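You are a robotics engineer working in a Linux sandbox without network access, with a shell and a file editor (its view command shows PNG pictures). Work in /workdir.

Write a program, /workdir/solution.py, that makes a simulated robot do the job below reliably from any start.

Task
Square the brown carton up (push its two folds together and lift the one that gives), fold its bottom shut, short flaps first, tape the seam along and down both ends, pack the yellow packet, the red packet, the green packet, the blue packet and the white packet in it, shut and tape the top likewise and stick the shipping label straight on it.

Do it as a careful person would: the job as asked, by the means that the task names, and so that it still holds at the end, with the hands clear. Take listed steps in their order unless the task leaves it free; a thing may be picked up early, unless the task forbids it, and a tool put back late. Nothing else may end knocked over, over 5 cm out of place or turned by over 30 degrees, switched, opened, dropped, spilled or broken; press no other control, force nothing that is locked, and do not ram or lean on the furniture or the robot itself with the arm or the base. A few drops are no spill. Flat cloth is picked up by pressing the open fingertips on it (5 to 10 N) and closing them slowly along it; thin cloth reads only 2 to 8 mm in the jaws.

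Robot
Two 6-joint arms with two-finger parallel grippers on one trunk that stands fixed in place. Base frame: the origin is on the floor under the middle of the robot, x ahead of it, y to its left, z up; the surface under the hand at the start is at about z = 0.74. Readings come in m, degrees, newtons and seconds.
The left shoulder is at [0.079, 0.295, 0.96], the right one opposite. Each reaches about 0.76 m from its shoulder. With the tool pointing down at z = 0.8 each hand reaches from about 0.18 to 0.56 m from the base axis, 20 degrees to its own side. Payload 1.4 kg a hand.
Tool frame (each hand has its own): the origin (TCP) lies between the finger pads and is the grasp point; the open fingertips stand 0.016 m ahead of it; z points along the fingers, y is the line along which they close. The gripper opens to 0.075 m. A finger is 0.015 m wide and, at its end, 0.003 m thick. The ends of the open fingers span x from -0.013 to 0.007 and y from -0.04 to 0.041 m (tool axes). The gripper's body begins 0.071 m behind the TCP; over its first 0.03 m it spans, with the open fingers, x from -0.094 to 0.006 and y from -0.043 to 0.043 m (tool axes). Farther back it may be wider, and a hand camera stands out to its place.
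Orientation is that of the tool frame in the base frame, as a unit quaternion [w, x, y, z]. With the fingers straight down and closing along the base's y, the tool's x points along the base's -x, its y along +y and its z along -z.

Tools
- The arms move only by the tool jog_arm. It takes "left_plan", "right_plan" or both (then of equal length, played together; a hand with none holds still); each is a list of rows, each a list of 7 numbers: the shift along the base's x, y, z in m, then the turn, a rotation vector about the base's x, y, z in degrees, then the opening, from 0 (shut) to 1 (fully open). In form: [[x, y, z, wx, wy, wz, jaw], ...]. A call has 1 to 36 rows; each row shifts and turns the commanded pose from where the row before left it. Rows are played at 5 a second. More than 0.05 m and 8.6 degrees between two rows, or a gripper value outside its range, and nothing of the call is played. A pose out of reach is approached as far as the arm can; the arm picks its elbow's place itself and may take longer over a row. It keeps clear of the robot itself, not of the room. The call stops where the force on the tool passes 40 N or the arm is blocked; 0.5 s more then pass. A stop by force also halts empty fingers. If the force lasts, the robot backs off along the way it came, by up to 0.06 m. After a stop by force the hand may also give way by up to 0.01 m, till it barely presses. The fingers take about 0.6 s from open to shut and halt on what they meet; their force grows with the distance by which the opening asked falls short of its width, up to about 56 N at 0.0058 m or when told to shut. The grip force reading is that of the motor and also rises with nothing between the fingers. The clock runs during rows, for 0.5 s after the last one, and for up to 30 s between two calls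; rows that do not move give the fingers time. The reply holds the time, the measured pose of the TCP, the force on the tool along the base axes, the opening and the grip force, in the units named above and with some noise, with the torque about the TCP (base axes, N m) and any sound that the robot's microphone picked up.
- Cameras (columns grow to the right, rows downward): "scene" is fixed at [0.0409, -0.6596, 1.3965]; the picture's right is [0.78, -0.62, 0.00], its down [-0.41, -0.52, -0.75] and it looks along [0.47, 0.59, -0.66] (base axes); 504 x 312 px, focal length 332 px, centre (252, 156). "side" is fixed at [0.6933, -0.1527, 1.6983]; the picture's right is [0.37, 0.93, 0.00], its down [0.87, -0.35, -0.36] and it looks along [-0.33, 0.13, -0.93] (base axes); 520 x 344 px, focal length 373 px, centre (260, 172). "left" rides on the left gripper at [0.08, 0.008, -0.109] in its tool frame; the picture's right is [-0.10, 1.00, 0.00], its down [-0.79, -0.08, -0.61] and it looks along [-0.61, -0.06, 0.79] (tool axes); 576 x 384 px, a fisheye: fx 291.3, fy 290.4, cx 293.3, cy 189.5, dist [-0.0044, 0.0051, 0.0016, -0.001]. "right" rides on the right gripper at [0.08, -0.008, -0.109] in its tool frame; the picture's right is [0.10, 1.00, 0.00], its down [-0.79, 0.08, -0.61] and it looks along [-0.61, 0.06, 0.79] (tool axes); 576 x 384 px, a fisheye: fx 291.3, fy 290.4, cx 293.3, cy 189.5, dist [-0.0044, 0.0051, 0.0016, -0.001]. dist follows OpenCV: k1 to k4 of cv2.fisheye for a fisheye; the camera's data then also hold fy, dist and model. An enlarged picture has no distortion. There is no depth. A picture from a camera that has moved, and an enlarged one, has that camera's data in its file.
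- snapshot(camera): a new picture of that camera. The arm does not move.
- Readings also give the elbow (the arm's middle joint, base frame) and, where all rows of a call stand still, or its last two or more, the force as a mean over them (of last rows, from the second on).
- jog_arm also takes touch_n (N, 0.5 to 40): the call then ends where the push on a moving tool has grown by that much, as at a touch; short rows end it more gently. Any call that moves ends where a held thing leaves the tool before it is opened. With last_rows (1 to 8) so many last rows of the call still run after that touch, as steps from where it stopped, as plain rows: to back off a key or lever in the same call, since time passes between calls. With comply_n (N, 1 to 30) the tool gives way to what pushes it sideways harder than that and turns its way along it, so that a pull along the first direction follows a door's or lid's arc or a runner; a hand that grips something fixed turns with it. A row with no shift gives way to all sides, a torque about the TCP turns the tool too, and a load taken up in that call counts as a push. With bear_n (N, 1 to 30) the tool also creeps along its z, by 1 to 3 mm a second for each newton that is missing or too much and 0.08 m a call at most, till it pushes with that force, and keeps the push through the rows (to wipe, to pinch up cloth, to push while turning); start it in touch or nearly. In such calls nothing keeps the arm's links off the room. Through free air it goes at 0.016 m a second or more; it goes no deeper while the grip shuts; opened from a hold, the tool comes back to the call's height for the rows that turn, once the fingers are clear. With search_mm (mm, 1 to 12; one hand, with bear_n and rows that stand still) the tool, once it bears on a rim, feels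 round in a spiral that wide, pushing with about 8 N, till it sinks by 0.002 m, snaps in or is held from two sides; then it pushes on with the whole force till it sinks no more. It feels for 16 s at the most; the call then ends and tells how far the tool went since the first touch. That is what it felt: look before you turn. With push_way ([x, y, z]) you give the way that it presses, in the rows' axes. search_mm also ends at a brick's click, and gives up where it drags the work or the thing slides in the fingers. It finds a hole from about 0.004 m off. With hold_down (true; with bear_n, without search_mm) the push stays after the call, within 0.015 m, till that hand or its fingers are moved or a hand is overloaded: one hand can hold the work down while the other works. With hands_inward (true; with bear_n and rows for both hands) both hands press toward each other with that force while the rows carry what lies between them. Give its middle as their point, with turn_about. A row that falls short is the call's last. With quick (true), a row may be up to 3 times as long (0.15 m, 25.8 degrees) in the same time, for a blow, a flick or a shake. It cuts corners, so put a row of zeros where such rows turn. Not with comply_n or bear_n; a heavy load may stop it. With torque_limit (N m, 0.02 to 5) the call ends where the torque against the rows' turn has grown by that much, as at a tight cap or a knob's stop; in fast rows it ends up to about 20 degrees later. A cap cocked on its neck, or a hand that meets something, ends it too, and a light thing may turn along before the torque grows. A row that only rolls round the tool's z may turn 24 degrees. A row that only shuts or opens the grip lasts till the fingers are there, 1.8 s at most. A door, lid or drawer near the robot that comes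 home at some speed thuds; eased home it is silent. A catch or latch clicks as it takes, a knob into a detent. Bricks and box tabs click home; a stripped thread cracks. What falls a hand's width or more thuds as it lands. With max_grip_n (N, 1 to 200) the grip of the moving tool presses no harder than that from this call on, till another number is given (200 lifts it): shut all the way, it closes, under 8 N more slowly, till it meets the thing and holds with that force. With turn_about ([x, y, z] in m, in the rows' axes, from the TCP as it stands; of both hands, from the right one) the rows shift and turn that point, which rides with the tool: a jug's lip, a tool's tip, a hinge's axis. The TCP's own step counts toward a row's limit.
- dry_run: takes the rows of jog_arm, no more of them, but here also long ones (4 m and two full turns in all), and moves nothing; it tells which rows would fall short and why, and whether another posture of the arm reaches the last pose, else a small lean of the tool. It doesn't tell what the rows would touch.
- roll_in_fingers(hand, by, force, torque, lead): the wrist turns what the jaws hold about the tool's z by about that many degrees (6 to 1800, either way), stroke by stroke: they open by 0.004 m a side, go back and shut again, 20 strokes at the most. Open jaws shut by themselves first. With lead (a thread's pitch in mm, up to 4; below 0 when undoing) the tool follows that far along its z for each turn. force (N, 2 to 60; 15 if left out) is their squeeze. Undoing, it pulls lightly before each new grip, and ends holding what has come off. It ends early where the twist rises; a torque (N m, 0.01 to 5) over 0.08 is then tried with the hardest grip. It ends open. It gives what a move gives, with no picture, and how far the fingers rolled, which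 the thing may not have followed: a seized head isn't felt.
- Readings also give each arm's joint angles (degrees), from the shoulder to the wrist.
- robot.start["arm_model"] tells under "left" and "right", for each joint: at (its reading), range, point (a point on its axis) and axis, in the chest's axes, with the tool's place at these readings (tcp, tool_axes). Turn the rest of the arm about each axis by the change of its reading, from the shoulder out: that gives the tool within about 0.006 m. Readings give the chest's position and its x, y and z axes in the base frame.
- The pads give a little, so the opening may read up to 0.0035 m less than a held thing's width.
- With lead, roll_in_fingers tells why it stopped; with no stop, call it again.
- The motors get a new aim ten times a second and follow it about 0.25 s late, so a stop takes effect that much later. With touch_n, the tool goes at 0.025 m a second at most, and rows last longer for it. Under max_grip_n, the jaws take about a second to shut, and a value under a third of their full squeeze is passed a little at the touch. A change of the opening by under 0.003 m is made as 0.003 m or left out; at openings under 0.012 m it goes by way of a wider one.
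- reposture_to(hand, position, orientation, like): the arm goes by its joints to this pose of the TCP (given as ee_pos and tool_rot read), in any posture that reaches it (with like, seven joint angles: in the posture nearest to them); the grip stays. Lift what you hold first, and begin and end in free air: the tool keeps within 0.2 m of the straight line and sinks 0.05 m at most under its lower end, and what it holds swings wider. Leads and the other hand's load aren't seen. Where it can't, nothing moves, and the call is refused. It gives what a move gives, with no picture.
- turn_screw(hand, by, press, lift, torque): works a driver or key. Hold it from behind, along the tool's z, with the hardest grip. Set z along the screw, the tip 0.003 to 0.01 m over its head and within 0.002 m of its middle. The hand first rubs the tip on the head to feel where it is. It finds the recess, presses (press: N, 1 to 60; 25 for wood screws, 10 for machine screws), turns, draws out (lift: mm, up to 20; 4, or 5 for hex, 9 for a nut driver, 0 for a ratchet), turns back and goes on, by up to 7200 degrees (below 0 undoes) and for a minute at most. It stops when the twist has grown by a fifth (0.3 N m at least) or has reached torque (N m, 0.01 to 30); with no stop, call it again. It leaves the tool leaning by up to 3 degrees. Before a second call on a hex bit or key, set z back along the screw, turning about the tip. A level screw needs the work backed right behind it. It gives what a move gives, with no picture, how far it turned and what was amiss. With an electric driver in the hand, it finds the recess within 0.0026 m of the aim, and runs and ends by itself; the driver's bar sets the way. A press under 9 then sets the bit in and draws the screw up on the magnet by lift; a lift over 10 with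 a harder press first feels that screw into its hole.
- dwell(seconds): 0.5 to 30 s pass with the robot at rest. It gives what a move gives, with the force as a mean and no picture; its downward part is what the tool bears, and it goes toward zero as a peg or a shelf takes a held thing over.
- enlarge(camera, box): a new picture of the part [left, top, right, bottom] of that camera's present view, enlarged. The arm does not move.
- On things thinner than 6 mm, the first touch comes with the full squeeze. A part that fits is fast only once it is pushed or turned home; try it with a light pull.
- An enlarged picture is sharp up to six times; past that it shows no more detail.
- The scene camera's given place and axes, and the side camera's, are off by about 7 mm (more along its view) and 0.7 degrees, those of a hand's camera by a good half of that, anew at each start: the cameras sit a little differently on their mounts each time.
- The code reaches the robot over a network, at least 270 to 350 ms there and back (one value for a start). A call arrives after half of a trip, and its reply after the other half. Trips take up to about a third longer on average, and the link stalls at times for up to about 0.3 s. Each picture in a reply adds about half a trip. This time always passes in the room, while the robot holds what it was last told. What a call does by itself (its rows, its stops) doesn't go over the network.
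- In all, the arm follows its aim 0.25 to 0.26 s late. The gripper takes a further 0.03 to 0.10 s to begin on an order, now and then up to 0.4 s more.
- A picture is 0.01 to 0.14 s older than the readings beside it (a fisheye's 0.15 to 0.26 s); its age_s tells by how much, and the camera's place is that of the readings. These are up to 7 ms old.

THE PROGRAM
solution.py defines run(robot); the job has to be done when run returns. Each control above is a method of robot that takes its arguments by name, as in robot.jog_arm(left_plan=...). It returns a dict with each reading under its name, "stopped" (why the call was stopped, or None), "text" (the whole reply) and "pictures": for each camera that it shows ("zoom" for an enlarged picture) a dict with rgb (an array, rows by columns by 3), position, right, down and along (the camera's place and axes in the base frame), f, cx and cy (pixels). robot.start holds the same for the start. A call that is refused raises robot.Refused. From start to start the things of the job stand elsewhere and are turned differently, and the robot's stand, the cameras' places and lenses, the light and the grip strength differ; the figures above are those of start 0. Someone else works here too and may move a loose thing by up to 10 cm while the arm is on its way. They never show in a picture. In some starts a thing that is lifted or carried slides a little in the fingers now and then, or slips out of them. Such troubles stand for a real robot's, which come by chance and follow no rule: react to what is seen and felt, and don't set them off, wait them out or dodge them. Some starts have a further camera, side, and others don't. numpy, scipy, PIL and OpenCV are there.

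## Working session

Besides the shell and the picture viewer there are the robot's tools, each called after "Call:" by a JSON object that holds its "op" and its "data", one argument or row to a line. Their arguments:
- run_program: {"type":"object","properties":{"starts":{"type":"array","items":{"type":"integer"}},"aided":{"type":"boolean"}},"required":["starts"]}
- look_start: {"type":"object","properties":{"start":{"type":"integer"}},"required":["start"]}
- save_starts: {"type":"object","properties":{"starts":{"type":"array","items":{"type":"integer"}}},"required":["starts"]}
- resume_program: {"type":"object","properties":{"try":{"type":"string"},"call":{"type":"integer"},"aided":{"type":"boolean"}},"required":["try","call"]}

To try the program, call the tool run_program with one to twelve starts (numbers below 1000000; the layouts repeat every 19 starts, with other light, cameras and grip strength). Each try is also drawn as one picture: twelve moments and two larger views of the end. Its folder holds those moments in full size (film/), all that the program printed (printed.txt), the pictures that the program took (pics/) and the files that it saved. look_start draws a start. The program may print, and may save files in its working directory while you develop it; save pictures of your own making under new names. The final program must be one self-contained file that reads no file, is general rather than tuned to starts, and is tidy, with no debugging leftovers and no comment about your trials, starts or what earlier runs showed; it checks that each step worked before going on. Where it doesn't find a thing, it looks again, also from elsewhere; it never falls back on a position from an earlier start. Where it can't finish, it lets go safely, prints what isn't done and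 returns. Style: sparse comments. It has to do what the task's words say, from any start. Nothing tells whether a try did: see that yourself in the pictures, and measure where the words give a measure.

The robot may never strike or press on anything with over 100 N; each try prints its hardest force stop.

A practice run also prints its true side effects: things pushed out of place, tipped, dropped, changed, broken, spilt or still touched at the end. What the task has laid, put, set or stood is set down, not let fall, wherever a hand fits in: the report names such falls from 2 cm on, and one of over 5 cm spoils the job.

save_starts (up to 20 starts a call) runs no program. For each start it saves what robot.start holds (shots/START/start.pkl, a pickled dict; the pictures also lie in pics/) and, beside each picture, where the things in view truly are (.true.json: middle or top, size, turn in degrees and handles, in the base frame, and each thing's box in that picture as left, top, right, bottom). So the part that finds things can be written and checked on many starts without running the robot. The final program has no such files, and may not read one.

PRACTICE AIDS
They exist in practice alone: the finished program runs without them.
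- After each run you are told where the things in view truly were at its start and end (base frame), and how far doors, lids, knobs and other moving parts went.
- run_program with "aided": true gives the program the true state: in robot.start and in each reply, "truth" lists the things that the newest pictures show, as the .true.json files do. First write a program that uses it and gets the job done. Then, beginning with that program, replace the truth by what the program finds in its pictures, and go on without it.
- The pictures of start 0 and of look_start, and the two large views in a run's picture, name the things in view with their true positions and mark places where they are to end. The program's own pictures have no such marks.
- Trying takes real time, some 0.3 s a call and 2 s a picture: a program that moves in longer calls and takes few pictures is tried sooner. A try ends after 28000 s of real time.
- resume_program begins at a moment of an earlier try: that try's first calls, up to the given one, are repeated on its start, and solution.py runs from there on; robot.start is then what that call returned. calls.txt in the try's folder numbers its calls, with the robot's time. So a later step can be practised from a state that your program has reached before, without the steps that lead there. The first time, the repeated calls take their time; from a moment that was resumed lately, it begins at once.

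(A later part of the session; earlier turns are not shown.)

```bash
cd /workdir; head -c 29000 src/things.py
```

```text
from carton import *

# ---------------------------------------------------------------- packets

SLOTS = {  # along and across the carton, roll; the pitch of the tool and where it holds the packet
    'yellow': (0.06, 0.031, 12, 20, 0.024), 'red': (0.06, -0.031, -7, 20, 0.024),
    'green': (-0.042, 0.031, 12, -3, -0.024), 'blue': (-0.042, -0.031, -5, -3, -0.024), 'white': (0.005, 0, 0, 2, 0)}
FLOOR = TABLE + 0.007


def hover(T, d=0.08):
    return shifted(T, d * unit(Z - T[..., :3, 2]))


def approach(T):
    return np.stack([T, hover(T, 0.03)], -3)


def packet_grasp(size, flip=0, pitch=0, along=0.0, deep=0.009, side=0, twist=0):
    return placed(0, 0, 0, flip + twist) @ pose((along, 0, size[2] / 2 - deep), tool(-Z - X * tan(pitch) - Y * tan(side), X))


def packet_load(size, grasp):
    radius = size.min() / 2
    middles = grid(*[np.linspace(radius - s / 2, s / 2 - radius, math.ceil(s / radius) - 1) for s in size])
    return Load(np.pad(apply(inv(grasp), middles), ((0, 0), (0, 1)), constant_values=radius), 0.8, inv(grasp)[:3, 3])


class PacketWork:
    def __init__(self, rig, room):
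        self.rig, self.room = rig, room
        self.held = None

    def grasps(self, h, colour, awkward=True):
        """Ways in which this hand can take the packet, the best first: (as it is approached, as it is then held)."""
        size, n = self.room.size[colour], 3 + 2 * awkward
        ways = grid((0, 180), (0, 15, -15, 30, -30, 42, 48, 54)[:n + 3], size[0] * vec(0, 0.25, 0.125)[:2 + awkward],
                    (0.012, 0.009, 0.004), (0, 6, -6, 12, -12)[:n], (0, 12, -12, 21, -21)[:n])
        G = np.array([packet_grasp(size, *way) for way in ways])
        ease = self.rig.ease(h, approach(self.room.where[colour] @ G), floor=TABLE)
        bite = size[2] / 2 - apply(G, FINGERTIP)[:, 2] - size[1] / 2 * np.abs(G[:, 2, 1])
        cost = np.abs(ways) @ (0, 0.08, 100, 0, 0.4, 0.4) - np.minimum(ease, 9) - 700 * np.minimum(bite, 0.022)
        return [(G[k], packet_grasp(size, *ways[k, :4])) for k in np.argsort(cost) if ease[k] > 6.5 - n and bite[k] > 0.007]

    def gripped(self, h, colour):
        return -0.007 < self.rig.opening(h) - self.room.size[colour][1] < 0.018

    def free_places(self, colour, region, z=TABLE):
        """Poses on the table at which the packet keeps clear of everything."""
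        room, size = self.room, self.room.size[colour]
        x, y, yaw = grid(np.arange(room.edge + 0.04, 0.62, 0.025), np.arange(-0.3, room.wood + 0.06, 0.025), range(0, 360, 20)).T
        places = placed(x, y, z + size[2] / 2, yaw)[region(x, y)]
        rim = apply(places, traced(rectangle(-0.5, 0.5, -0.5, 0.5, 0), 3) * size)
        boxes = self.rig.boxes([colour] + ['carton'] * (z > TABLE))
        clear = np.min([box.distance(rim).min(-1) for box in boxes], 0)
        return places[(clear > 0.022) & (rim[..., 0].min(-1) > room.edge + 0.005)]

    def pick(self, h, colour, grasp, held):
        rig, room = self.rig, self.room
        before = room.where[colour]
        rig.park(OTHER[h])
        rig.travel(h, hover(before @ grasp), STROKE)
        if not room.check(h, colour):
            require(shift_between(before, room.where[colour]) < 0.02, f'the {colour} packet has moved')
            rig.travel(h, hover(before @ grasp))
        now = room.where[colour]
        G = now @ placed(0, 0, 0, 180 * (now[:3, 0] @ before[:3, 0] < 0)) @ grasp
        rig.move(h, [hover(G, 0.035), G], step=0.015, hold=1)
        rig.grip(h, 0, 13, hold=6)
        if not self.gripped(h, colour):
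            room.missing.add(colour)
            raise Trouble(f'the {colour} packet is not in the fingers')
        self.held, rig.load[h] = (h, colour, held), packet_load(room.size[colour], held)
        del rig.things[colour]
        rig.move(h, rig.arm[h].nearest(hover(G, 0.05), keep=2), step=0.02)

    def set_down(self, place):
        rig, (h, colour, held) = self.rig, self.held
        D = shifted(place @ held, Z * 0.001)
        rig.travel(h, hover(D, 0.05))
        rig.move(h, [hover(D, 0.025), D], step=0.012, hold=1)
        rig.grip(h, 0.072)
        self.held, rig.load[h] = None, Load()
        self.room.put(colour, place)
        rig.move(h, rig.arm[h].nearest(hover(D, 0.06), keep=2))

    def free_hand(self):
        """Sets down the packet that is held, or notes that it has been lost."""
        rig, (h, colour, held) = self.rig, self.held
        place = rig.tool(h) @ inv(held)
        if self.gripped(h, colour):
            places = self.free_places(colour, lambda x, y: y > -0.1)
            free = self.best_place(h, colour, held, places, norm(places[:, :2, 3] - place[:2, 3]))
            require(free is not None, f'there is no place to set the {colour} packet down')
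            self.set_down(free)
        else:
            self.held, rig.load[h] = None, Load()
            self.room.lose(colour, place[:3, 3])

    def best_place(self, h, colour, held, places, cost):
        ease = self.rig.ease(h, approach(places @ held), 0.072, [colour], floor=TABLE) if len(places) else np.zeros(0)
        return places[np.argmin(np.where(ease > 5, cost - 0.003 * np.minimum(ease, 15), 9))] if (ease > 5).any() else None

    def move(self, h, colour, places, cost, awkward=True):
        """Takes the packet to the cheapest of these places; False if this hand can't."""
        for grasp, held in self.grasps(h, colour, awkward)[:12]:
            place = self.best_place(h, colour, held, places, cost)
            if place is not None:
                self.pick(h, colour, grasp, held)
                self.set_down(place)
                return True
        return False

    def fetch(self, colour):
        """The right hand lays a packet from beyond the flat carton on it, for the left."""
        room, flat = self.room, self.room.carton.at(TABLE)
        if room.carton.shear < 80 or room.where[colour][0, 3] < room.carton.x + 0.1:
            return False
        places = self.free_places(colour, lambda x, y: (np.abs(apply(inv(flat), np.c_[x, y, 0 * x])[:, :2]) < (0.15, 0.08)).all(1), TABLE + 0.012)
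        return self.move('right', colour, places, norm(places[:, :2, 3] - (0.3, 0.1)))

    def clear_away(self, in_the_way):
        """Moves packets to the left, out of the way and into the left hand's reach."""
        room = self.room
        for _ in range(12):
            stray = [c for c in COLOURS if in_the_way(room.where[c], room.size[c]) or not self.grasps('left', c, False)]
            if not stray:
                return
            for colour in stray:
                places = self.free_places(colour, lambda x, y: y > -0.05)
                places = places[~in_the_way(places, room.size[colour] + 0.02)]
                cost = norm(places[:, :2, 3] - room.where[colour][:2, 3]) - 0.5 * places[:, 1, 3] + np.maximum(places[:, 0, 3] - 0.5, 0)
                if self.move('left', colour, places, cost, False) or self.fetch(colour) or self.move('left', colour, places, cost):
                    break
            else:
                raise Trouble(f'the {stray[0]} packet cannot be moved')

    def slot(self, colour):
        """Where the packet goes in the carton, and how the right hand has to hold it for that."""
        (a, w, roll, pitch, along), size = SLOTS[colour], self.room.size[colour]
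        below = max(self.room.size[c][2] for c in COLOURS[:4]) if colour == 'white' else 0
        z = FLOOR + below + (size[2] + size[1] * abs(sin(roll))) / 2
        return self.room.carton.at(z) @ pose((a, w, 0), rot(X, roll) @ rot(Z, 180)), (pitch, along * size[0] / PACKET[0], 0.008)

    def pack(self, colour):
        rig, room = self.rig, self.room
        style = self.slot(colour)[1]
        if room.carton.covers(room.where[colour][:3, 3]):
            del rig.things[colour]
            return

        def handy(places):
            G = np.array([packet_grasp(room.size[colour], flip, *style) for flip in (0, 180)])
            return G, rig.ease('right', approach(places[..., None, :, :] @ G), 0.07, [colour], floor=TABLE)

        if handy(room.where[colour])[1].max() < 2.5:
            places = self.free_places(colour, lambda x, y: y < 0.2)
            ease = handy(places)[1].max(-1)
            places, ease = places[ease > 7], ease[ease > 7]
            if not self.move('left', colour, places, 0.3 * norm(places[:, :2, 3] - room.where[colour][:2, 3]) - 0.005 * np.minimum(ease, 20)):
                self.make_room(colour)
        G, ease = handy(room.where[colour])
        self.pick('right', colour, G[ease.argmax()], G[ease.argmax()])
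        place = self.slot(colour)[0]
        D = place @ packet_grasp(room.size[colour], 0, *style)
        entry = shifted(D, -room.carton.at(0)[:3, 1] * SLOTS[colour][1] / 2)
        way = [rig.arm['right'].nearest(shifted(entry, Z * (z - entry[2, 3])), 0 * Z, 6) for z in (0.975, 0.91, max(0.85, D[2, 3] + 0.05))]
        way += [shifted(D, Z * 0.035)]
        rig.travel('right', way[0])
        rig.move('right', way[1:], step=0.02)
        rig.move('right', shifted(D, Z * 0.002), step=0.01, hold=1)
        require(self.gripped('right', colour), f'the {colour} packet has slipped')
        rig.grip('right', room.size[colour][1] + 0.008)
        self.held, rig.load['right'] = None, Load()
        room.lose(colour, place[:3, 3])
        rig.move('right', way[::-1], step=0.025)
        shape = packet_shape(colour, room.size[colour])[:1]
        quality = fit([room.eyes.take('right')], lambda v: moved(shape, place @ placed(v[0], v[1], 0, v[2])), (0, 0, 0), (0.008, 0.008, 4))[1]
        require(quality > 0.3, f'the {colour} packet is not seen in the carton')
        room.missing.discard(colour)
        del rig.things[colour]

    def make_room(self, colour):
        """Moves the packet that lies nearest to where the hands meet to the far left."""
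        room = self.room
        others = sorted((c for c in COLOURS if c != colour and c in self.rig.things), key=lambda c: norm(room.where[c][:2, 3] - (0.33, 0.03)))
        for other in others:
            places = self.free_places(other, lambda x, y: (y > 0.18) | (x > 0.5))
            if self.move('left', other, places, norm(places[:, :2, 3] - room.where[other][:2, 3])):
                break
        raise Trouble(f'there was no place to hand the {colour} packet over')


# ---------------------------------------------------------------- tape

def gun_grasp(tilt, along, height, camera):
    return pose((along, -0.017, height), tool(vec(sin(tilt), 0, -cos(tilt)), camera))


TURNING, TAPING = gun_grasp(30, -0.052, -0.004, -X), gun_grasp(10, -0.042, -0.007, X)
GUN_GRASPS = (TURNING, TAPING, gun_grasp(45, -0.052, -0.004, -X), gun_grasp(30, -0.045, -0.005, X))
STROKES = {  # the roller along the seam and above the rim, the gun's lean, the forces on the end wall and on the top
    'ready': [(0.18, 0.035, -3)],
    'right end': [(0.165, -0.052, -3), (0.14, -0.052, -3), *[(0.136, z, -3, 6.5) for z in (-0.052, -0.052, -0.01, -0.01)],
                  (0.137, -0.01, -3), (0.139, 0.016, -3)],
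    'right half': [(0.118, 0.018, -2), (0.116, 0.013, 0, 0, 7), (0.116, 0.013, 0, 0, 7), (-0.01, 0.013, 0, 1, 7)],
    'left half': [*[(-0.01 - 0.1 * s, 0.013, 48 * s, 1, 7) for s in np.linspace(0, 1, 13)], (-0.125, 0.012, 48, 1, 3), (-0.142, 0.008, 48)],
    'corner': [(-0.146, -0.013, 48)] * 2,
    'wide corner': [(-0.154, -0.005, 48), (-0.154, -0.018, 48), (-0.154, -0.018, 48)],
    'left end': [(-0.136, z, 48, -5.5) for z in (-0.013, -0.013, -0.059, -0.059)],
    'cut': [(-0.136, -0.057, lean, -5) for lean in (42, 36, 30, 24, 24)] + [(-0.15, -0.055, 30), (-0.17, -0.04, 30)],
    'away': [(-0.17, 0.04, 30), (-0.05, 0.06, 15), (0.1, 0.06, 0)]}
GUN_BALLS = np.array([(*p, 0.03) for p in [*circle(ROLL, 0.028, 6), (0.115, -0.03, 0), (0.128, -0.04, 0), (-0.085, -0.017, 0), (-0.13, -0.017, 0)]])


def gun_load(grasp):
    return Load(carried(inv(grasp), GUN_BALLS), 4.7, apply(inv(grasp), 0.02 * X))


class TapeWork:
    def __init__(self, rig, room):
        self.rig, self.room = rig, room
        self.home = self.rest = self.grasp = None

    def take(self, grasp):
        rig, room = self.rig, self.room
        before = room.where['gun']
        rig.travel('right', shifted(before @ grasp, Z * 0.1), 0.055)
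        if not room.check('right', 'gun'):
            require(self.reach(room.where['gun'], grasp) > 1, 'the tape gun has moved')
            rig.travel('right', shifted(room.where['gun'] @ grasp, Z * 0.08), 0.055)
        G = room.where['gun'] @ grasp
        rig.move('right', shifted(G, Z * 0.045), 0.055)
        rig.move('right', G, step=0.01, hold=1)
        rig.settle('right', G)
        width = rig.grip('right', 0, 200, hold=4)
        require(0.015 < width < 0.03, 'the tape gun is not in the fingers')
        self.home = room.where['gun'] if self.home is None else self.home
        self.grasp, rig.load['right'] = grasp, gun_load(grasp)
        del rig.things['gun']
        if grasp is TAPING:
            self.grasp = pose(grasp[:3, 3], rotv(Y * logr((inv(room.where['gun']) @ rig.tool('right') @ inv(grasp))[:3, :3])) @ grasp[:3, :3])
            self.sight(lambda v: pose(Z * v / 1000))
        rig.move('right', shifted(G, Z * 0.025), step=0.01)

    def put(self, T):
        rig, G = self.rig, T @ self.grasp
        if norm((G - rig.tool('right'))[:3, 3]) > 0.13:
            rig.travel('right', shifted(G, Z * 0.06))
        rig.move('right', shifted(G, Z * 0.025), step=0.015, turn=5)
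        rig.move('right', G, step=0.008, hold=1)
        self.grasp, rig.load['right'] = None, Load()
        rig.move('right', G, hold=1)
        rig.grip('right', 0.055)
        self.room.put('gun', T)
        rig.move('right', rig.arm['right'].nearest(shifted(G, Z * 0.09), keep=2))

    def lift(self):
        """Raises the gun till the roller is well above the carton."""
        rig = self.rig
        height = apply(rig.tool('right') @ inv(self.grasp), ROLLER)[2] - self.room.carton.rim()[2, 3]
        if self.room.carton.near > 80 and -0.08 < height < 0.045:
            rig.move('right', rig.arm['right'].nearest(shifted(rig.tool('right'), Z * (0.05 - height))), step=0.015)

    def free_hand(self):
        """Lays the gun down, or notes that it has been lost."""
        rig = self.rig
        if 0.015 < rig.opening('right') < 0.03:
            self.put(self.rest)
        else:
            self.room.lose('gun', (rig.tool('right') @ inv(self.grasp))[:3, 3])
            self.grasp, rig.load['right'] = None, Load()

    def reach(self, T, grasp):
        return self.rig.ease('right', [shifted(T @ grasp, Z * up) for up in (0, 0.06)], 0.055, ['gun'])

    def bring(self, target):
        """Lays the gun at the target, in several goes if the wrist can't turn so far in one."""
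        for _ in range(4):
            gun = self.room.where['gun']
            if norm((gun - target)[:2, 3]) < 0.012 and angle(gun, target) < 6:
                return
            ways = [(grasp, blend(gun, target, s)) for s in (1, 0.7, 0.4) for grasp in GUN_GRASPS]
            grasp, T = first_that_fits(ways, lambda way: min(self.reach(gun, way[0]), self.reach(way[1], way[0])), 4, 'move the tape gun')
            self.take(grasp)
            self.put(T)
        raise Trouble('the tape gun cannot be brought to its place')

    def turn_ready(self, keep_off):
        """Turns the gun on the table so that it can be taken for taping, and clear of these spheres."""
        rig, room, gun = self.rig, self.room, self.room.where['gun']
        steps = grid((0, 0.03, -0.03, 0.06, -0.06, 0.1, -0.1), (0, -0.015, -0.03, -0.045, 0.03, 0.06, -0.09), range(-20, 90, 5))
        steps = steps[np.argsort(np.abs(steps) @ (600, 1000, 1))]
        places = [shifted(about(apply(gun, ROLL), Z, turn) @ gun, (dx, dy, 0)) for dx, dy, turn in steps]

        def ease(T):
            roll = apply(T, ROLL)
            if roll[1] < room.right_edge + 0.04 or roll[0] < room.edge + 0.08 or self.reach(T, TAPING) < 1:
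                return -1
            return min(self.reach(T, TURNING), self.reach(T, TAPING), 1000 * box_gap(keep_off, room.parts('gun', T)) + 2,
                       1000 * box_gap(carried(T, GUN_BALLS), rig.boxes(['gun'])) + 4)

        self.rest = first_that_fits(places, ease, 9, 'lay the tape gun ready')
        self.bring(self.rest)

    def turn_back(self):
        self.bring(self.home)

    def sight(self, motion=None):
        """Allows for where the gun sits in the fingers: along its handle, and drooping or else moved as given."""
        gun, pivot = self.rig.tool('right') @ inv(self.grasp), self.grasp[:3, 3]

        def slid(v):
            return (motion(v[0]) if motion else about(pivot, Y, v[0])) @ pose(X * v[1])

        v, quality = fit([self.room.eyes.take('right', False)], lambda v: moved(HUB_SHAPE, gun @ slid(v)), (0, 0), (3, 0.006))
        require(quality > GOOD, 'the tape gun is not in the fingers as it should be')
        self.grasp = inv(slid(v)) @ self.grasp
        require(angle(self.grasp, TAPING) < 12, 'the tape gun has slid in the fingers')

    def roller(self, carton, a, z, lean, push=0, press=0, aside=0):
        """The gun with its roller's middle at a, z; push is toward the carton's left end."""
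        R, rim = rot(-Y, lean) @ np.column_stack([-Z, X, -Y]), carton.rim()
        G = rim @ pose(vec(a, aside - 0.001 * push, z) - R @ ROLLER, R)
        return Press(G @ (TAPING if self.grasp is None else self.grasp), rim[:3, :3] @ vec(-push, 0, -press), apply(G, ROLLER))

    def steady(self, carton, z=0.0, force=0):
        T = carton.rim() @ tip(vec(-0.036, 0.065, z), tool(-Z + level(-70) * tan(27), level(-70)))
        return Press(T, -Z * force)

    def ease(self, carton):
        path = [self.roller(carton, *row) for row in sum(STROKES.values(), [])[::2]]
        return min(self.rig.ease('right', path, 0.022, ['carton', 'gun', *COLOURS], gun_load(TAPING).balls),
                   self.rig.ease('left', [self.steady(carton)], 0, ['carton']))

    def stroke(self, name, aside=0):
        """Plays a stroke and gives what was heard."""
        self.rig.heard.clear()
        step = {'right end': 0.005, 'left end': 0.005, 'away': 0.02, 'ready': 0.015}.get(name, 0.008)
        self.rig.move('right', [self.roller(self.room.carton, *row, aside=aside) for row in STROKES[name]], step=step, turn=4)
        return ' '.join(self.rig.heard)

    def tape(self):
        """Up the right end, along the seam and down the left end. The tape is heard to rip off the roll as it is laid."""
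        rig, room, carton = self.rig, self.room, self.room.carton
        self.take(TAPING)
        ready = self.roller(carton, *STROKES['ready'][0]).T
        rig.travel('right', ready)
        rig.weigh('right', ready)
        for aside in (0, -0.009, 0.009):
            self.sight()
            if self.stroke('right end', aside).count('rip') > 1 and 'rip' in self.stroke('right half', aside):
                break
            self.lift()
            self.stroke('ready')
        else:
            raise Trouble('the tape does not take')
        rig.move('left', backed(rig.tool('left'), 0.04))
        rig.travel('left', self.steady(carton, 0.035).T, 0)
        rig.move('left', [self.steady(carton), self.steady(carton, 0, 10)], step=0.012, turn=3)
        self.sight()
        self.stroke('left half', aside)
        self.stroke('corner', aside)
        if apply(inv(carton.rim()) @ rig.tool('right') @ inv(self.grasp), ROLLER)[2] > -0.006:
            self.stroke('wide corner', aside)
        tail, cut = self.stroke('left end', aside), self.stroke('cut', aside)
        self.stroke('away')
        rig.move('left', [self.steady(carton), backed(self.steady(carton).T, 0.05)], step=0.02)
        self.put(self.rest)
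        require(tail.count('rip') > 1 and 'snap' in tail + cut, 'the tape does not take on the left end')
        room.see_carton()
        require(room.on_top('tape', carton.rim()[2, 3], 0.004) > 0.9, 'the tape does not cover the seam')


# ---------------------------------------------------------------- label

def label_grasp(y, z, pitch, twist):
    return pose((0, y, z), rot(X, -pitch) @ rot(Z, twist) @ tool(Y, -X))


def label_place(carton, across):
    return carton.rim() @ placed(0, across, 0, -90)


def laying(place, twist):
    return [place @ label_grasp(y, z, 25, twist) for y, z in ((-0.041, 0.09), (-0.044, 0.045), (-0.048, 0.02), (-0.083, 0.024), (-0.13, 0.07))]


def peeling(label, pitch, twist):
    return [label @ label_grasp(y, z, pitch, twist) for y, z in
            ((-0.11, 0.01), (-0.082, 0), (-0.052, 0), (-0.056, 0.015), (-0.06, 0.04), (-0.06, 0.09))]


class LabelWork:
    def __init__(self, rig, room):
        self.rig, self.room = rig, room
        self.across = None

    def find(self):
        room = self.room
        if not room.again('label', room.look(['left'] * 2, room.parts('label', room.where['label'])[1].corners(), ignore=['label'])):
            room.hunt('label')

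    def best_way(self, carton):
        """How easily the label gets on to a carton that stands there, and the way: pitch, twist, side of the seam."""
        rig, arm, ways = self.rig, self.rig.arm['left'], grid((14, 20, 26), (0, 15, -15, 30, -30), (-0.044, 0.044))
        peel = np.array([peeling(self.room.where['label'], pitch, twist) for pitch, twist, _ in ways])
        lay = np.array([laying(label_place(carton, across), twist) for _, twist, across in ways])
        ease = np.min([rig.ease('left', peel, 0.024, ['label', 'carton'], floor=TABLE), rig.ease('left', lay, 0.014, ['carton']),
                       1000 * box_gap(arm.balls(arm.ik(peel)[0], hand_balls(0.024)), carton.boxes()).min(-1)], 0)
        best = np.argmax(np.minimum(ease, 8) - np.abs(ways) @ (0.02, 0.02, 0))
        return ease[best], ways[best]

    def dab(self, place, points):
        rig = self.rig
        for x, y in points:
            T = rig.arm['right'].nearest(tip(apply(place, (x, y, 0)), self.room.carton.rim()[:3, :3] @ leaning(-15)), keep=8)
            if norm((rig.tool('right') - T)[:3, 3]) > 0.1:
                rig.travel('right', shifted(T, Z * 0.04), 0)
            rig.move('right', [shifted(rig.tool('right'), Z * 0.015), shifted(T, Z * 0.015)], 0, step=0.02)
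            rig.move('right', [T, Press(T, -Z * 7)], step=0.008, hold=1)

    def lay(self):
        """The left hand peels the label off and holds it over the carton while the right tacks it down."""
        rig, room = self.rig, self.room
        pitch, twist, self.across = self.best_way(room.carton)[1]
        place = label_place(room.carton, self.across)
        peel, lay = peeling(room.where['label'], pitch, twist), laying(place, twist)
        rig.park('right')
        rig.travel('left', peel[0], 0.026)
        rig.move('left', peel[1:3], step=0.008, hold=1)
        rig.grip('left', 0, 20, hold=6)
        rig.move('left', peel[3:], step=0.008)
        rig.load['left'] = Load(carried(inv(label_grasp(-0.052, 0, 0, twist)),
                                        np.array([(x, y, z, 0.02) for x in (-0.02, 0.02) for y, z in ((0, -0.008), (0.035, -0.022))])))
        rig.travel('left', lay[0])
        rig.load['left'] = Load()
        rig.move('left', lay[1:3], step=0.008, hold=1)
        self.dab(place, [(0, 0.04), (0, 0)])
        rig.grip('left', 0.014, hold=4)
        rig.move('left', lay[3], step=0.005, hold=1)
        rig.move('left', lay[4], step=0.02)
        rig.move('right', shifted(rig.tool('right'), Z * 0.04))

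    def on_carton(self):
        """Where the label lies on the carton, or None."""
        if self.across is None:
            return None
        place = label_place(self.room.see_carton(), self.across)
        v, quality = fit(self.room.views, lambda v: moved(LABEL_SHAPE[:1], place @ placed(v[0], v[1], 0, v[2])), (0, 0, 0), (0.01, 0.01, 5))
        return place @ placed(v[0], v[1], 0, v[2]) if quality > GOOD else None

    def press_on(self, place):
        self.rig.park('left')
        self.dab(place, [(0, -0.04), (0.026, -0.044), (0.026, 0), (0.026, 0.044), (-0.026, 0.044), (-0.026, 0), (-0.026, -0.044)])
        self.rig.move('right', shifted(self.rig.tool('right'), Z * 0.04))
        askew = angle(place, label_place(self.room.carton, 0))
        if askew > 8:
            print(f'The label lies {askew:.0f} degrees askew.')
```

```bash
cd /workdir; cat src/room.py; cat src/sight.py
```

```text
from sight import *

# ---------------------------------------------------------------- the room

UNEXPLORED = [Box(pose((0.65, 0, TABLE)), (1, 2, 0.2)), Box(pose((0.8, 0, 0.9)), (0.44, 2, 0.6))]
RESTING = (PACKET, PACKET[[0, 2, 1]], PACKET[[1, 2, 0]])
FEEDER_IN_LABEL = pose((0, 0.026, -0.0375))
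GOOD = 0.5


def step_in(profile, first, last):
    """The index from first to last at which a profile rises most."""
    return max(range(max(first, 3), min(last, len(profile) - 3)), key=lambda k: sum(profile[k:k + 3]) - sum(profile[k - 3:k]))


def shift_between(A, B):
    return norm((A - B)[:3, 3]) + 0.001 * abs(wrap(heading(A[:, 0]) - heading(B[:, 0]), 180))


def outline(box):
    return [apply(box.T, p) for p in block(2 * box.half + 0.01)]


class Room:
    """What stands where, as far as it has been seen."""

    def __init__(self, rig):
        self.rig, self.eyes = rig, Eyes(rig)
        self.where, self.size, self.carton = {}, {colour: PACKET for colour in COLOURS}, None
        self.guesses, self.views, self.missing = [], [], set()
        self.edge = self.right_edge = self.wood = None
        rig.things['unexplored'] = UNEXPLORED

    def parts(self, name, T):
        if name == 'gun':
            return [Box(T @ pose(middle), size) for middle, size in GUN_BOXES]
        if name == 'label':
            return [Box(T @ FEEDER_IN_LABEL, FEEDER), Box(T, (*LABEL, 0.002))]
        return [Box(T, self.size[name])]

    def put(self, name, T):
        self.where[name], self.rig.things[name] = T, self.parts(name, T)

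    def put_carton(self, carton):
        self.carton, self.rig.things['carton'] = carton, carton.boxes()

    def tour(self, spread=0):
        """Pictures of the whole table by both hands."""
        pictures = []
        for h in HANDS:
            self.rig.park(OTHER[h])
            for q in LOOKING_POSTURES + self.rig.rng.uniform(-spread, spread, LOOKING_POSTURES.shape):
                self.rig.travel(h, q, STROKE)
                pictures.append(self.eyes.take(h))
        return pictures

    def viewpoint(self, h, points, earlier=(), ignore=(), rise=(40, 88)):
        """A posture from which the camera has a free view of the points, unlike the earlier ones."""
        rig, arm, n, between = self.rig, self.rig.arm[h], 3000, self.rig.rng.uniform
        middle = points.mean(0)
        radius = norm(points - middle).max()
        turn, up, tilt, roll = np.radians([between(0, 360, n), between(*rise, n), between(10, 26, n), between(0, 360, n)])
        way = np.stack([np.cos(turn) * np.cos(up), np.sin(turn) * np.cos(up), np.sin(up)], -1)
        sight = np.stack([-np.sin(tilt), between(-0.25, 0.25, n), np.cos(tilt)], -1)
        R = tool(-way, np.stack([np.cos(roll), np.sin(roll), 0 * roll], -1)) @ np.swapaxes(tool(sight, X), 1, 2)
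        eye = middle + way * (between(0.2, 0.33, (n, 1)) + 0.7 * radius)
        q, margin = arm.ik(pose(eye - R @ self.eyes.mount[h][:3, 3], R))
        keep = (margin > 6) & (np.abs(q[:, 4] - 90) < 65) & (eye[:, 0] > SHELF.half[0])
        q, eye, way, R = q[keep], eye[keep], way[keep], R[keep] @ self.eyes.mount[h][:3, :3]
        seen = self.eyes.bare[h].shows((points - eye[:, None]) @ R)
        cost = norm((q - rig.joints(h)) * (1.5, 1.5, 1, 0.7, 0.7, 0.5)) / 500 + 0.5 * norm(eye - middle)
        for picture in earlier:
            cost += 2 * np.maximum(way @ unit(picture.T[:3, 3] - middle) - 0.7, 0)
        best = np.argsort(cost - seen.mean(1))[:150]
        best = best[rig.clearance(h, q[best], jaw=STROKE) > 0.025][:40]
        require(len(best), f'the {h} hand finds no place to look from')
        rays = points[:, None] + (eye[best, None, None] - points[:, None]) * np.linspace(0.05, 0.95, 16)[:, None]
        rays = np.pad(rays, ((0, 0),) * 3 + ((0, 1),), constant_values=0.008)
        other = rig.arm[OTHER[h]].balls(rig.joints(OTHER[h]))
        clear = (gap(rays, other) > 0) & (box_gap(rays, rig.boxes(('unexplored', *ignore))) > 0)
        return q[best[np.argmin(cost[best] - (seen[best] & clear).mean(1))]]

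    def look(self, hands, points, **how):
        pictures = []
        for h in hands:
            self.rig.travel(h, self.viewpoint(h, points, pictures, **how), STROKE)
            pictures.append(self.eyes.take(h))
            self.rig.idle.add(h)
        return pictures

    def clutter(self, but=()):
        """Polygons that may look like card."""
        boxes = [box for name, boxes in self.rig.things.items() if name not in ('carton', 'unexplored', *but) for box in boxes]
        return [traced(rectangle(0.1, 1.2, self.wood - 0.005, 1, TABLE), 10)] + [p for box in boxes for p in outline(box)]

    def survey(self, pictures):
        table, card = (fused(pictures, kind, TABLE) for kind in ('table', 'card'))
        row, column = (lambda x: round((x - SEARCH_CORNER[0]) / SEARCH_RES)), (lambda y: round((y - SEARCH_CORNER[1]) / SEARCH_RES))
        top = np.maximum(table, card)
        near = step_in(top[:, column(-0.5):column(0.3)].mean(1), row(0.1), row(0.36))
        wood = step_in((card - table)[near + 3:near + 110].mean(0), column(0.1), column(0.5))
        right = step_in(top[near + 3:near + 70].mean(0), wood - 235, wood - 215)
        self.edge = SEARCH_CORNER[0] + near * SEARCH_RES
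        self.right_edge, self.wood = SEARCH_CORNER[1] + vec(right, wood) * SEARCH_RES
        x, y, yaw = grid(self.edge + np.arange(0.36, 0.6, 0.012), self.wood - np.arange(0.25, 0.72, 0.015), range(-15, 16, 3)).T
        sheet = leaflet_among(pictures, placed(x, y, TABLE, yaw)) @ LEAFLET_SLOPE
        self.rig.things['leaflet'] = [Box(sheet @ pose((0.15, 0, -0.045)), (0.32, 0.44, 0.1))]
        for name in ('gun', 'label', 'green', 'blue', 'red', 'yellow', 'white'):
            if not self.pick_out(name, pictures):
                self.hunt(name)
        x, y, yaw = search(pictures, FLAT_SHAPE, TABLE, range(-175, 0, 5), 1, lambda x, y: y < self.wood - 0.15)[0]
        self.put_carton(Carton(x, y, yaw, shear=FLAT_SHEAR))
        self.fit_carton(best_views(pictures, self.carton.shape(), 5), [self.carton])
        del self.rig.things['unexplored']

    def forms(self, name, tumbled):
        """(shape, height of its origin, size) for the ways in which a thing may lie."""
        if name in COLOURS:
            return ([(packet_shape(name, size), TABLE + size[2] / 2, size) for size in RESTING] if tumbled
                    else [(packet_shape(name), TABLE + PACKET[2] / 2, PACKET)])
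        return [(GUN_SHAPE, TABLE + 0.029, None) if name == 'gun' else (LABEL_SHAPE, TABLE + FEEDER[2], None)]

    def on_flat(self, x, y):
        flat = self.carton
        return flat is not None and flat.shear > 80 and bool((np.abs(apply(inv(flat.at(0)), (x, y, 0))[:2]) < (0.2, 0.13)).all())

    def pick_out(self, name, pictures, near=None, tumbled=False):
        """Finds a thing in pictures, anywhere or where it was; True if it is there."""
        others = self.rig.boxes((name, 'carton', 'unexplored', *self.missing))
        yaws = range(-140, -39, 10) if name == 'label' else range(0, 360, 10)

        def vacant(x, y):
            free = [box.distance(np.stack([x, y, 0 * x + TABLE + 0.02], -1)) > 0.012 for box in others] + [x > self.edge]
            if tumbled and name in self.where:
                free.append(np.hypot(x - self.where[name][0, 3], y - self.where[name][1, 3]) < 0.28)
            return np.all(free, 0)

        results = []
        for shape, z, size in self.forms(name, tumbled):
            for start in search(pictures, shape, z, yaws, 3, vacant) if near is None else [vec(*near[:2, 3], heading(near[:, 0]))]:
                def place(v):
                    return placed(v[0], v[1], z + 0.01 * (name in COLOURS and self.on_flat(*start[:2])), v[2])

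                views = best_views(pictures, moved(shape, place(start)), 4)
                if len(views) > tumbled:
                    v, quality = fit(views, lambda v: moved(shape, place(v)), start, (0.006, 0.006, 4))
                    if (near is not None or vacant(*v[:2])) and (size is None or colour_of(views, place(v), size) == name):
                        results.append((quality, place(v), size))
                        if quality > 0.7:
                            break
        quality, T, size = max(results, key=lambda r: r[0], default=(0, None, None))
        if quality < GOOD:
            return False
        self.size[name] = size
        self.put(name, T)
        self.missing.discard(name)
        return True

    def again(self, name, pictures):
        """Finds a thing that has been seen before."""
        return any(self.pick_out(name, pictures, near, tumbled) for tumbled in (False, True)[:1 + (name in COLOURS)]
                   for near in (self.where[name], None))

    def check(self, h, name):
        """Makes sure of a thing's place with this hand's camera, from where it is or else from better places."""
        picture, before = self.eyes.take(h), self.where[name]
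        if self.pick_out(name, [picture], before) and shift_between(before, self.where[name]) < 0.02:
            return True
        self.put(name, before)
        if not self.again(name, [picture] + self.look([h, h], circle(before[:3, 3], 0.12, 8), ignore=[name])):
            self.lose(name, before[:3, 3])
            raise Trouble(f'the {name} is not where it was')
        return False

    def lose(self, name, near):
        self.where[name] = placed(*near[:2], TABLE, 0)
        self.rig.things[name] = [Box(self.where[name], (0.2, 0.2, 0.12))]
        self.missing.add(name)

    def hunt(self, name):
        """Looks for a thing round its last place and then all over the table."""
        places = [vec(self.edge + x, y, TABLE) for y in (0.2, -0.05, -0.4) for x in (0.13, 0.37)]
        if name in self.where:
            places = [self.where[name][:3, 3]] + sorted(places, key=lambda p: norm(p - self.where[name][:3, 3]))
        for place in places:
            h = 'left' if place[1] > -0.1 else 'right'
            self.rig.park(OTHER[h])
            pictures = self.look([h, h], circle(place, 0.12, 8), ignore=[name])
            if any(self.pick_out(name, pictures, None, tumbled) for tumbled in (False, True)[:1 + (name in COLOURS)]):
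                return
        raise Trouble(f'the {name} is nowhere to be seen')

    def fit_carton(self, pictures, guesses, free=(), reach=0.0):
        """Fits the best of the guesses, tried within reach of where they stand; True if that matches."""
        names, clutter = ('x', 'y', 'yaw', *free), self.clutter()
        windows = [Window(p, guesses[0].shape(), reach + 0.1, clutter) for p in pictures]
        span = np.arange(-reach, reach + 0.001, 0.03)
        guesses = [replace(c, x=c.x + dx, y=c.y + dy) for c in guesses for dx, dy in grid(span, span)]
        guess = max(guesses, key=lambda c: sum(w.score(shape) for shape in [c.shape()] for w in windows))

        def carton_at(v):
            carton = replace(guess, **dict(zip(names, map(float, v))))
            return replace(carton, shear=FLAT_SHEAR if carton.shear > 80 else max(carton.shear, -45))

        v, quality = fit(pictures, lambda v: carton_at(v).shape(), [getattr(guess, name) for name in names],
                         (0.012, 0.012, 4) + (8,) * len(free), clutter)
        if quality > GOOD:
            self.put_carton(carton_at(v))
        return quality > GOOD

    def see_carton(self, hands=HANDS, free=()):
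        guesses, self.views, reach = self.guesses or [self.carton], [], 0
        for _ in range(3):
            self.views += self.look(hands, guesses[0].plates()[[0, 1, 3, 4, 6, 7, 9, 10], 2:].reshape(-1, 3), ignore=['carton'])
            if not self.fit_carton(self.views, guesses, free, reach):
                reach += 0.12
            elif min(math.hypot(c.x - self.carton.x, c.y - self.carton.y) for c in guesses) > 0.05:
                guesses, reach = [self.carton] + guesses, 0
            else:
                if any(c.floored and not c.standing for c in guesses):
                    self.tell_way_up()
                self.guesses = []
                return self.carton
        raise Trouble('the carton is not as expected')

    def on_top(self, kind, z, across):
        """How much of a band along the carton's top shows this kind of surface in the last views."""
        points = apply(self.carton.at(z), grid(np.linspace(-0.11, 0.11, 23), np.linspace(-across, across, 5), [0]))
        seen = votes(self.views, kind, points)
        return (seen > 0).sum() / max((seen != 0).sum(), 1)

    def tell_way_up(self):
        """With one end shut the outline is much the same every way up, but the top is taped, plain or open."""
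        seen = self.carton
        if self.on_top('tape', TABLE + 0.189, 0.01) > 0.4:
            carton = Carton(seen.x, seen.y, seen.yaw, standing=True, near=90, far=90, ends=90)
        else:
            carton = Carton(seen.x, seen.y, seen.yaw, standing=self.on_top('lit', TABLE + 0.18, 0.05) < 0.55, floored=True)
        if carton != seen and not self.fit_carton(self.views, [carton]):
            self.put_carton(carton)
from shapes import *

# ---------------------------------------------------------------- finding things

TINTS = {'card': (57, 15, 0.28, 1.5), 'red': (3, 24, 0.5, 3), 'yellow': (80, 10, 0.55, 3), 'green': (135, 35, 0.32, 3),
         'blue': (-138, 35, 0.3, 3), 'disc': (61, 9, 0.52, 0.92), 'tape': (64, 12, 0.68, 3),
         'orange': (48, 28, 0.17, 3), 'handle': (2, 20, 0.28, 3)}


def ramp(value, middle, width):
    return np.clip((value - middle) / width + 0.5, 0, 1)


class Colours:
    """How well each pixel of a picture goes with each kind of surface, from 0 to 1."""

    def __init__(self, picture):
        dim = max(110 - picture.grey.mean(), 0)
        rgb = (cv2.GaussianBlur(np.float32(picture.rgb), (0, 0), 0.1 + dim / 70) + np.float32(4 + dim / 8)) / np.float32(picture.grey + dim / 8)
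        a, b = np.log(rgb[..., 0] / rgb[..., 1]), np.log(rgb[..., 1] / rgb[..., 2])
        self.hue, self.strength, self.light = np.degrees(np.arctan2(b, a)), np.hypot(a, b), rgb.mean(-1)
        plain = np.float32((self.strength < 0.09) & (self.light > 0.45) & (self.light < 1.25) | (self.share('card') > 0.5) & (self.light > 0.7))
        wide = [cv2.blur(cv2.blur(m * ~picture.hidden, (41, 41)), (41, 41)) for m in (plain * self.light, plain)]
        around = (wide[0] + 0.02) / (wide[1] + 0.02)
        headroom = np.float32(255 / picture.grey.mean()) / around - 1
        self.lighter = (self.light / around - 1) / np.clip(headroom / 0.4, 0.3, 1)

    def share(self, kind):
        if kind in TINTS:
            hue, span, least, most = TINTS[kind]
            return (ramp(-np.abs(wrap(self.hue - hue)), -span, 6) * ramp(self.strength, least, 0.12)
                    * ramp(-self.strength, -most, 0.1) * ramp(self.light, 0.16, 0.06))
        if kind == 'table':
            return ramp(-self.strength, -0.13, 0.06) * ramp(self.light, 0.45, 0.1) * ramp(-self.light, -1.35, 0.15)
        if kind == 'pale':
            return ramp(-self.strength, -0.25, 0.1)
        if kind == 'lit':
            return ramp(self.light, 0.68, 0.1)
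        if kind == 'white':
            return ramp(self.lighter, 0.2, 0.12) * ramp(-self.strength, -0.3, 0.12)
        if kind == 'paper':
            return cv2.morphologyEx(self.share('white'), cv2.MORPH_CLOSE, np.ones((5, 5)))
        if kind == 'feeder':
            dark = ramp(-self.light, -0.8, 0.2) * ramp(-self.strength, -0.3, 0.1)
            return cv2.morphologyEx(np.maximum(dark, self.share('white')), cv2.MORPH_CLOSE, np.ones((5, 5)))
        if kind == 'roll':
            return np.minimum((self.share('tape') + self.share('orange')) / 2 + self.share('handle'), 1)
        colour, face = kind.split()
        parts = [colour, 'disc', 'red' if colour in ('yellow', 'white') else 'white']
        own = np.minimum(sum(map(self.share, parts)), 1)
        return cv2.morphologyEx(own, cv2.MORPH_CLOSE, np.ones((3, 3) if face == 'top' else (7, 7)))


def evidence(picture, kind):
    if picture.colours is None:
        picture.colours = Colours(picture)
    return np.float32(2 * picture.colours.share(kind) - 1) * ~picture.hidden


def paint(mask, picture, polygons, corner=0):
    uv = np.clip(picture.project(np.vstack(polygons)) - corner, -3000, 3000)
    for part in np.split(np.rint(uv * 16).astype(np.int32), np.cumsum([len(p) for p in polygons[:-1]], dtype=int)):
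        cv2.fillPoly(mask, [part], 1, shift=4)
    return mask


class Window:
    """The part of a picture round a shape; polygons that are given as unknown speak neither for nor against it."""

    def __init__(self, picture, shape, reach, unknown):
        points = np.vstack([p for _, polygons in shape for p in polygons])
        uv, border = picture.project(points), 12 + 300 * reach / norm(points - picture.T[:3, 3]).min()
        self.picture = picture
        self.lo = np.clip(uv.min(0) - border, 0, (picture.w - 1, picture.h - 1)).astype(int)
        hi = np.clip(uv.max(0) + border, self.lo + 1, (picture.w, picture.h)).astype(int)
        part = np.s_[self.lo[1]:hi[1], self.lo[0]:hi[0]]
        self.known = np.float32(~picture.hidden[part])
        if unknown:
            self.known *= 1 - paint(np.zeros_like(self.known), picture, unknown, self.lo)
        self.maps = [evidence(picture, kind)[part] * self.known for kind, _ in shape]

    def masks(self, shape):
        return [paint(np.zeros_like(self.known), self.picture, polygons, self.lo) for _, polygons in shape]

    def score(self, shape):
        return sum(np.vdot(mask, m) for mask, m in zip(self.masks(shape), self.maps))

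    def tally(self, shape):
        """For each layer: evidence and pixels along the inside of its outline, and along the outside."""
        out = []
        for mask, m in zip(self.masks(shape), self.maps):
            outside = cv2.dilate(mask, np.ones((13, 13))) - cv2.dilate(mask, np.ones((3, 3)))
            inside = cv2.erode(mask, np.ones((3, 3))) - cv2.erode(mask, np.ones((13, 13)))
            out.append([np.vdot(zone, values) for zone in (inside, outside) for values in (m, self.known)])
        return np.array(out)


def fit(pictures, shape_at, start, steps, unknown=()):
    """The numbers near start for which shape_at(numbers) fits the pictures best, and how well (-1 to 1)."""
    start, steps = np.array(start, float), np.array(steps, float)
    windows = [Window(p, shape_at(start), 3 * steps[0], unknown) for p in pictures]
    x = np.zeros(len(start))

    def cost(x):
        shape = shape_at(start + x * steps)
        return 3 * x @ x - sum(w.score(shape) for w in windows)

    for size in (1, -0.3):
        simplex = x + size * np.vstack([0 * x, np.eye(len(x))])
        x = minimize(cost, x, method='Nelder-Mead',
                     options=dict(initial_simplex=simplex, xatol=0.03, fatol=1e9, maxfev=50 * len(x))).x
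    tally = sum(w.tally(shape_at(start + x * steps)) for w in windows)
    inside, outside = tally[:, 0] / (tally[:, 1] + 30), tally[:, 2] / (tally[:, 3] + 30)
    return start + x * steps, float(np.mean(inside - outside) / 2)


SEARCH_CORNER, SEARCH_SHAPE, SEARCH_RES = vec(0.06, -0.82, 0), (220, 332), 0.004


def fused(pictures, kind, z):
    """The evidence of all pictures, laid on the level at height z."""
    total, count = np.zeros(SEARCH_SHAPE, np.float32), np.full(SEARCH_SHAPE, 0.3, np.float32)
    for p in pictures:
        flat, seen = p.from_above(evidence(p, kind), SEARCH_CORNER + Z * z, SEARCH_SHAPE, SEARCH_RES)
        cells = SEARCH_CORNER[:2] + np.moveaxis(np.indices(SEARCH_SHAPE), 0, -1) * SEARCH_RES
        weight = seen * np.clip(2 - 0.8 * norm(cells - p.T[:2, 3]) / max(p.T[2, 3] - z, 0.01), 0, 1)
        total += flat * weight
        count += weight
    return total / count


def search(pictures, shape, z, yaws, count, allowed):
    """The likeliest (x, y, yaw) of a shape whose origin is at height z, anywhere on the table."""
    half = int(max(norm(np.vstack(polygons)[:, :2]).max() for _, polygons in shape) / SEARCH_RES) + 5
    maps, scores = [fused(pictures, kind, z + polygons[0][:, 2].mean()) for kind, polygons in shape], []
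    for yaw in yaws:
        scores.append(0)
        for (_, polygons), m in zip(moved(shape, placed(0, 0, 0, yaw)), maps):
            mask = np.zeros((2 * half + 1,) * 2, np.float32)
            for p in polygons:
                cv2.fillPoly(mask, [np.rint((p[:, 1::-1] / SEARCH_RES + half) * 16).astype(np.int32)], 1, shift=4)
            ring = cv2.dilate(mask, np.ones((7, 7))) - mask
            scores[-1] += cv2.filter2D(m, -1, mask / mask.sum() - 0.5 * ring / ring.sum(), borderType=cv2.BORDER_CONSTANT)
    cells = SEARCH_CORNER[:2, None, None] + np.indices(SEARCH_SHAPE) * SEARCH_RES
    scores, found = np.where(allowed(*cells), scores, -9), []
    for _ in range(count):
        k, r, c = np.unravel_index(scores.argmax(), scores.shape)
        found.append(vec(*SEARCH_CORNER[:2] + vec(r, c) * SEARCH_RES, yaws[k]))
        scores[:, max(r - 10, 0):r + 10, max(c - 10, 0):c + 10] = -9
    return found


def leaflet_among(pictures, places):
    """The pose at which the leaning sheet is most plainly lighter inside its rim than outside."""
    rims = [apply(places @ LEAFLET_SLOPE, traced(rectangle(-d, 0.297 + d, -0.21 - d, 0.21 + d, 0), 6)) for d in (-0.012, 0.012)]
    score = np.zeros(len(places))
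    for p in pictures:
        if p.shows(rims[0].mean(0)).mean() > 0.2:
            light = np.where(p.hidden, np.nan, np.log(cv2.blur(p.rgb[..., 0], (3, 3)) + np.float32(8)))
            inner, outer = map(p.project, rims)
            step = np.clip(p.sample(light, inner) - p.sample(light, outer), -0.15, 0.15)
            score += np.nansum(step * (p.inside(inner) & p.inside(outer)), -1)
    return places[score.argmax()]


def votes(pictures, kind, points):
    """For each point, how far the pictures speak for this kind of surface there."""
    return sum(p.shows(points) * p.sample(evidence(p, kind), p.project(points)) for p in pictures)


def colour_of(pictures, T, size):
    points = apply(T, grid(np.linspace(-0.4, 0.4, 9), np.linspace(-0.4, 0.4, 7), [0.5]) * size)
    return max(COLOURS, key=lambda colour: votes(pictures, colour.replace('white', 'pale'), points).sum())


def best_views(pictures, shape, count):
    points = np.vstack([polygons[0] for _, polygons in shape])
    worth = [np.mean(p.shows(points) * (p.T[2, 3] - points[:, 2]) / norm(points - p.T[:3, 3]) ** 2) for p in pictures]
    return [pictures[k] for k in np.argsort(worth)[::-1][:count] if worth[k] > 0.2 * max(worth)]
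```

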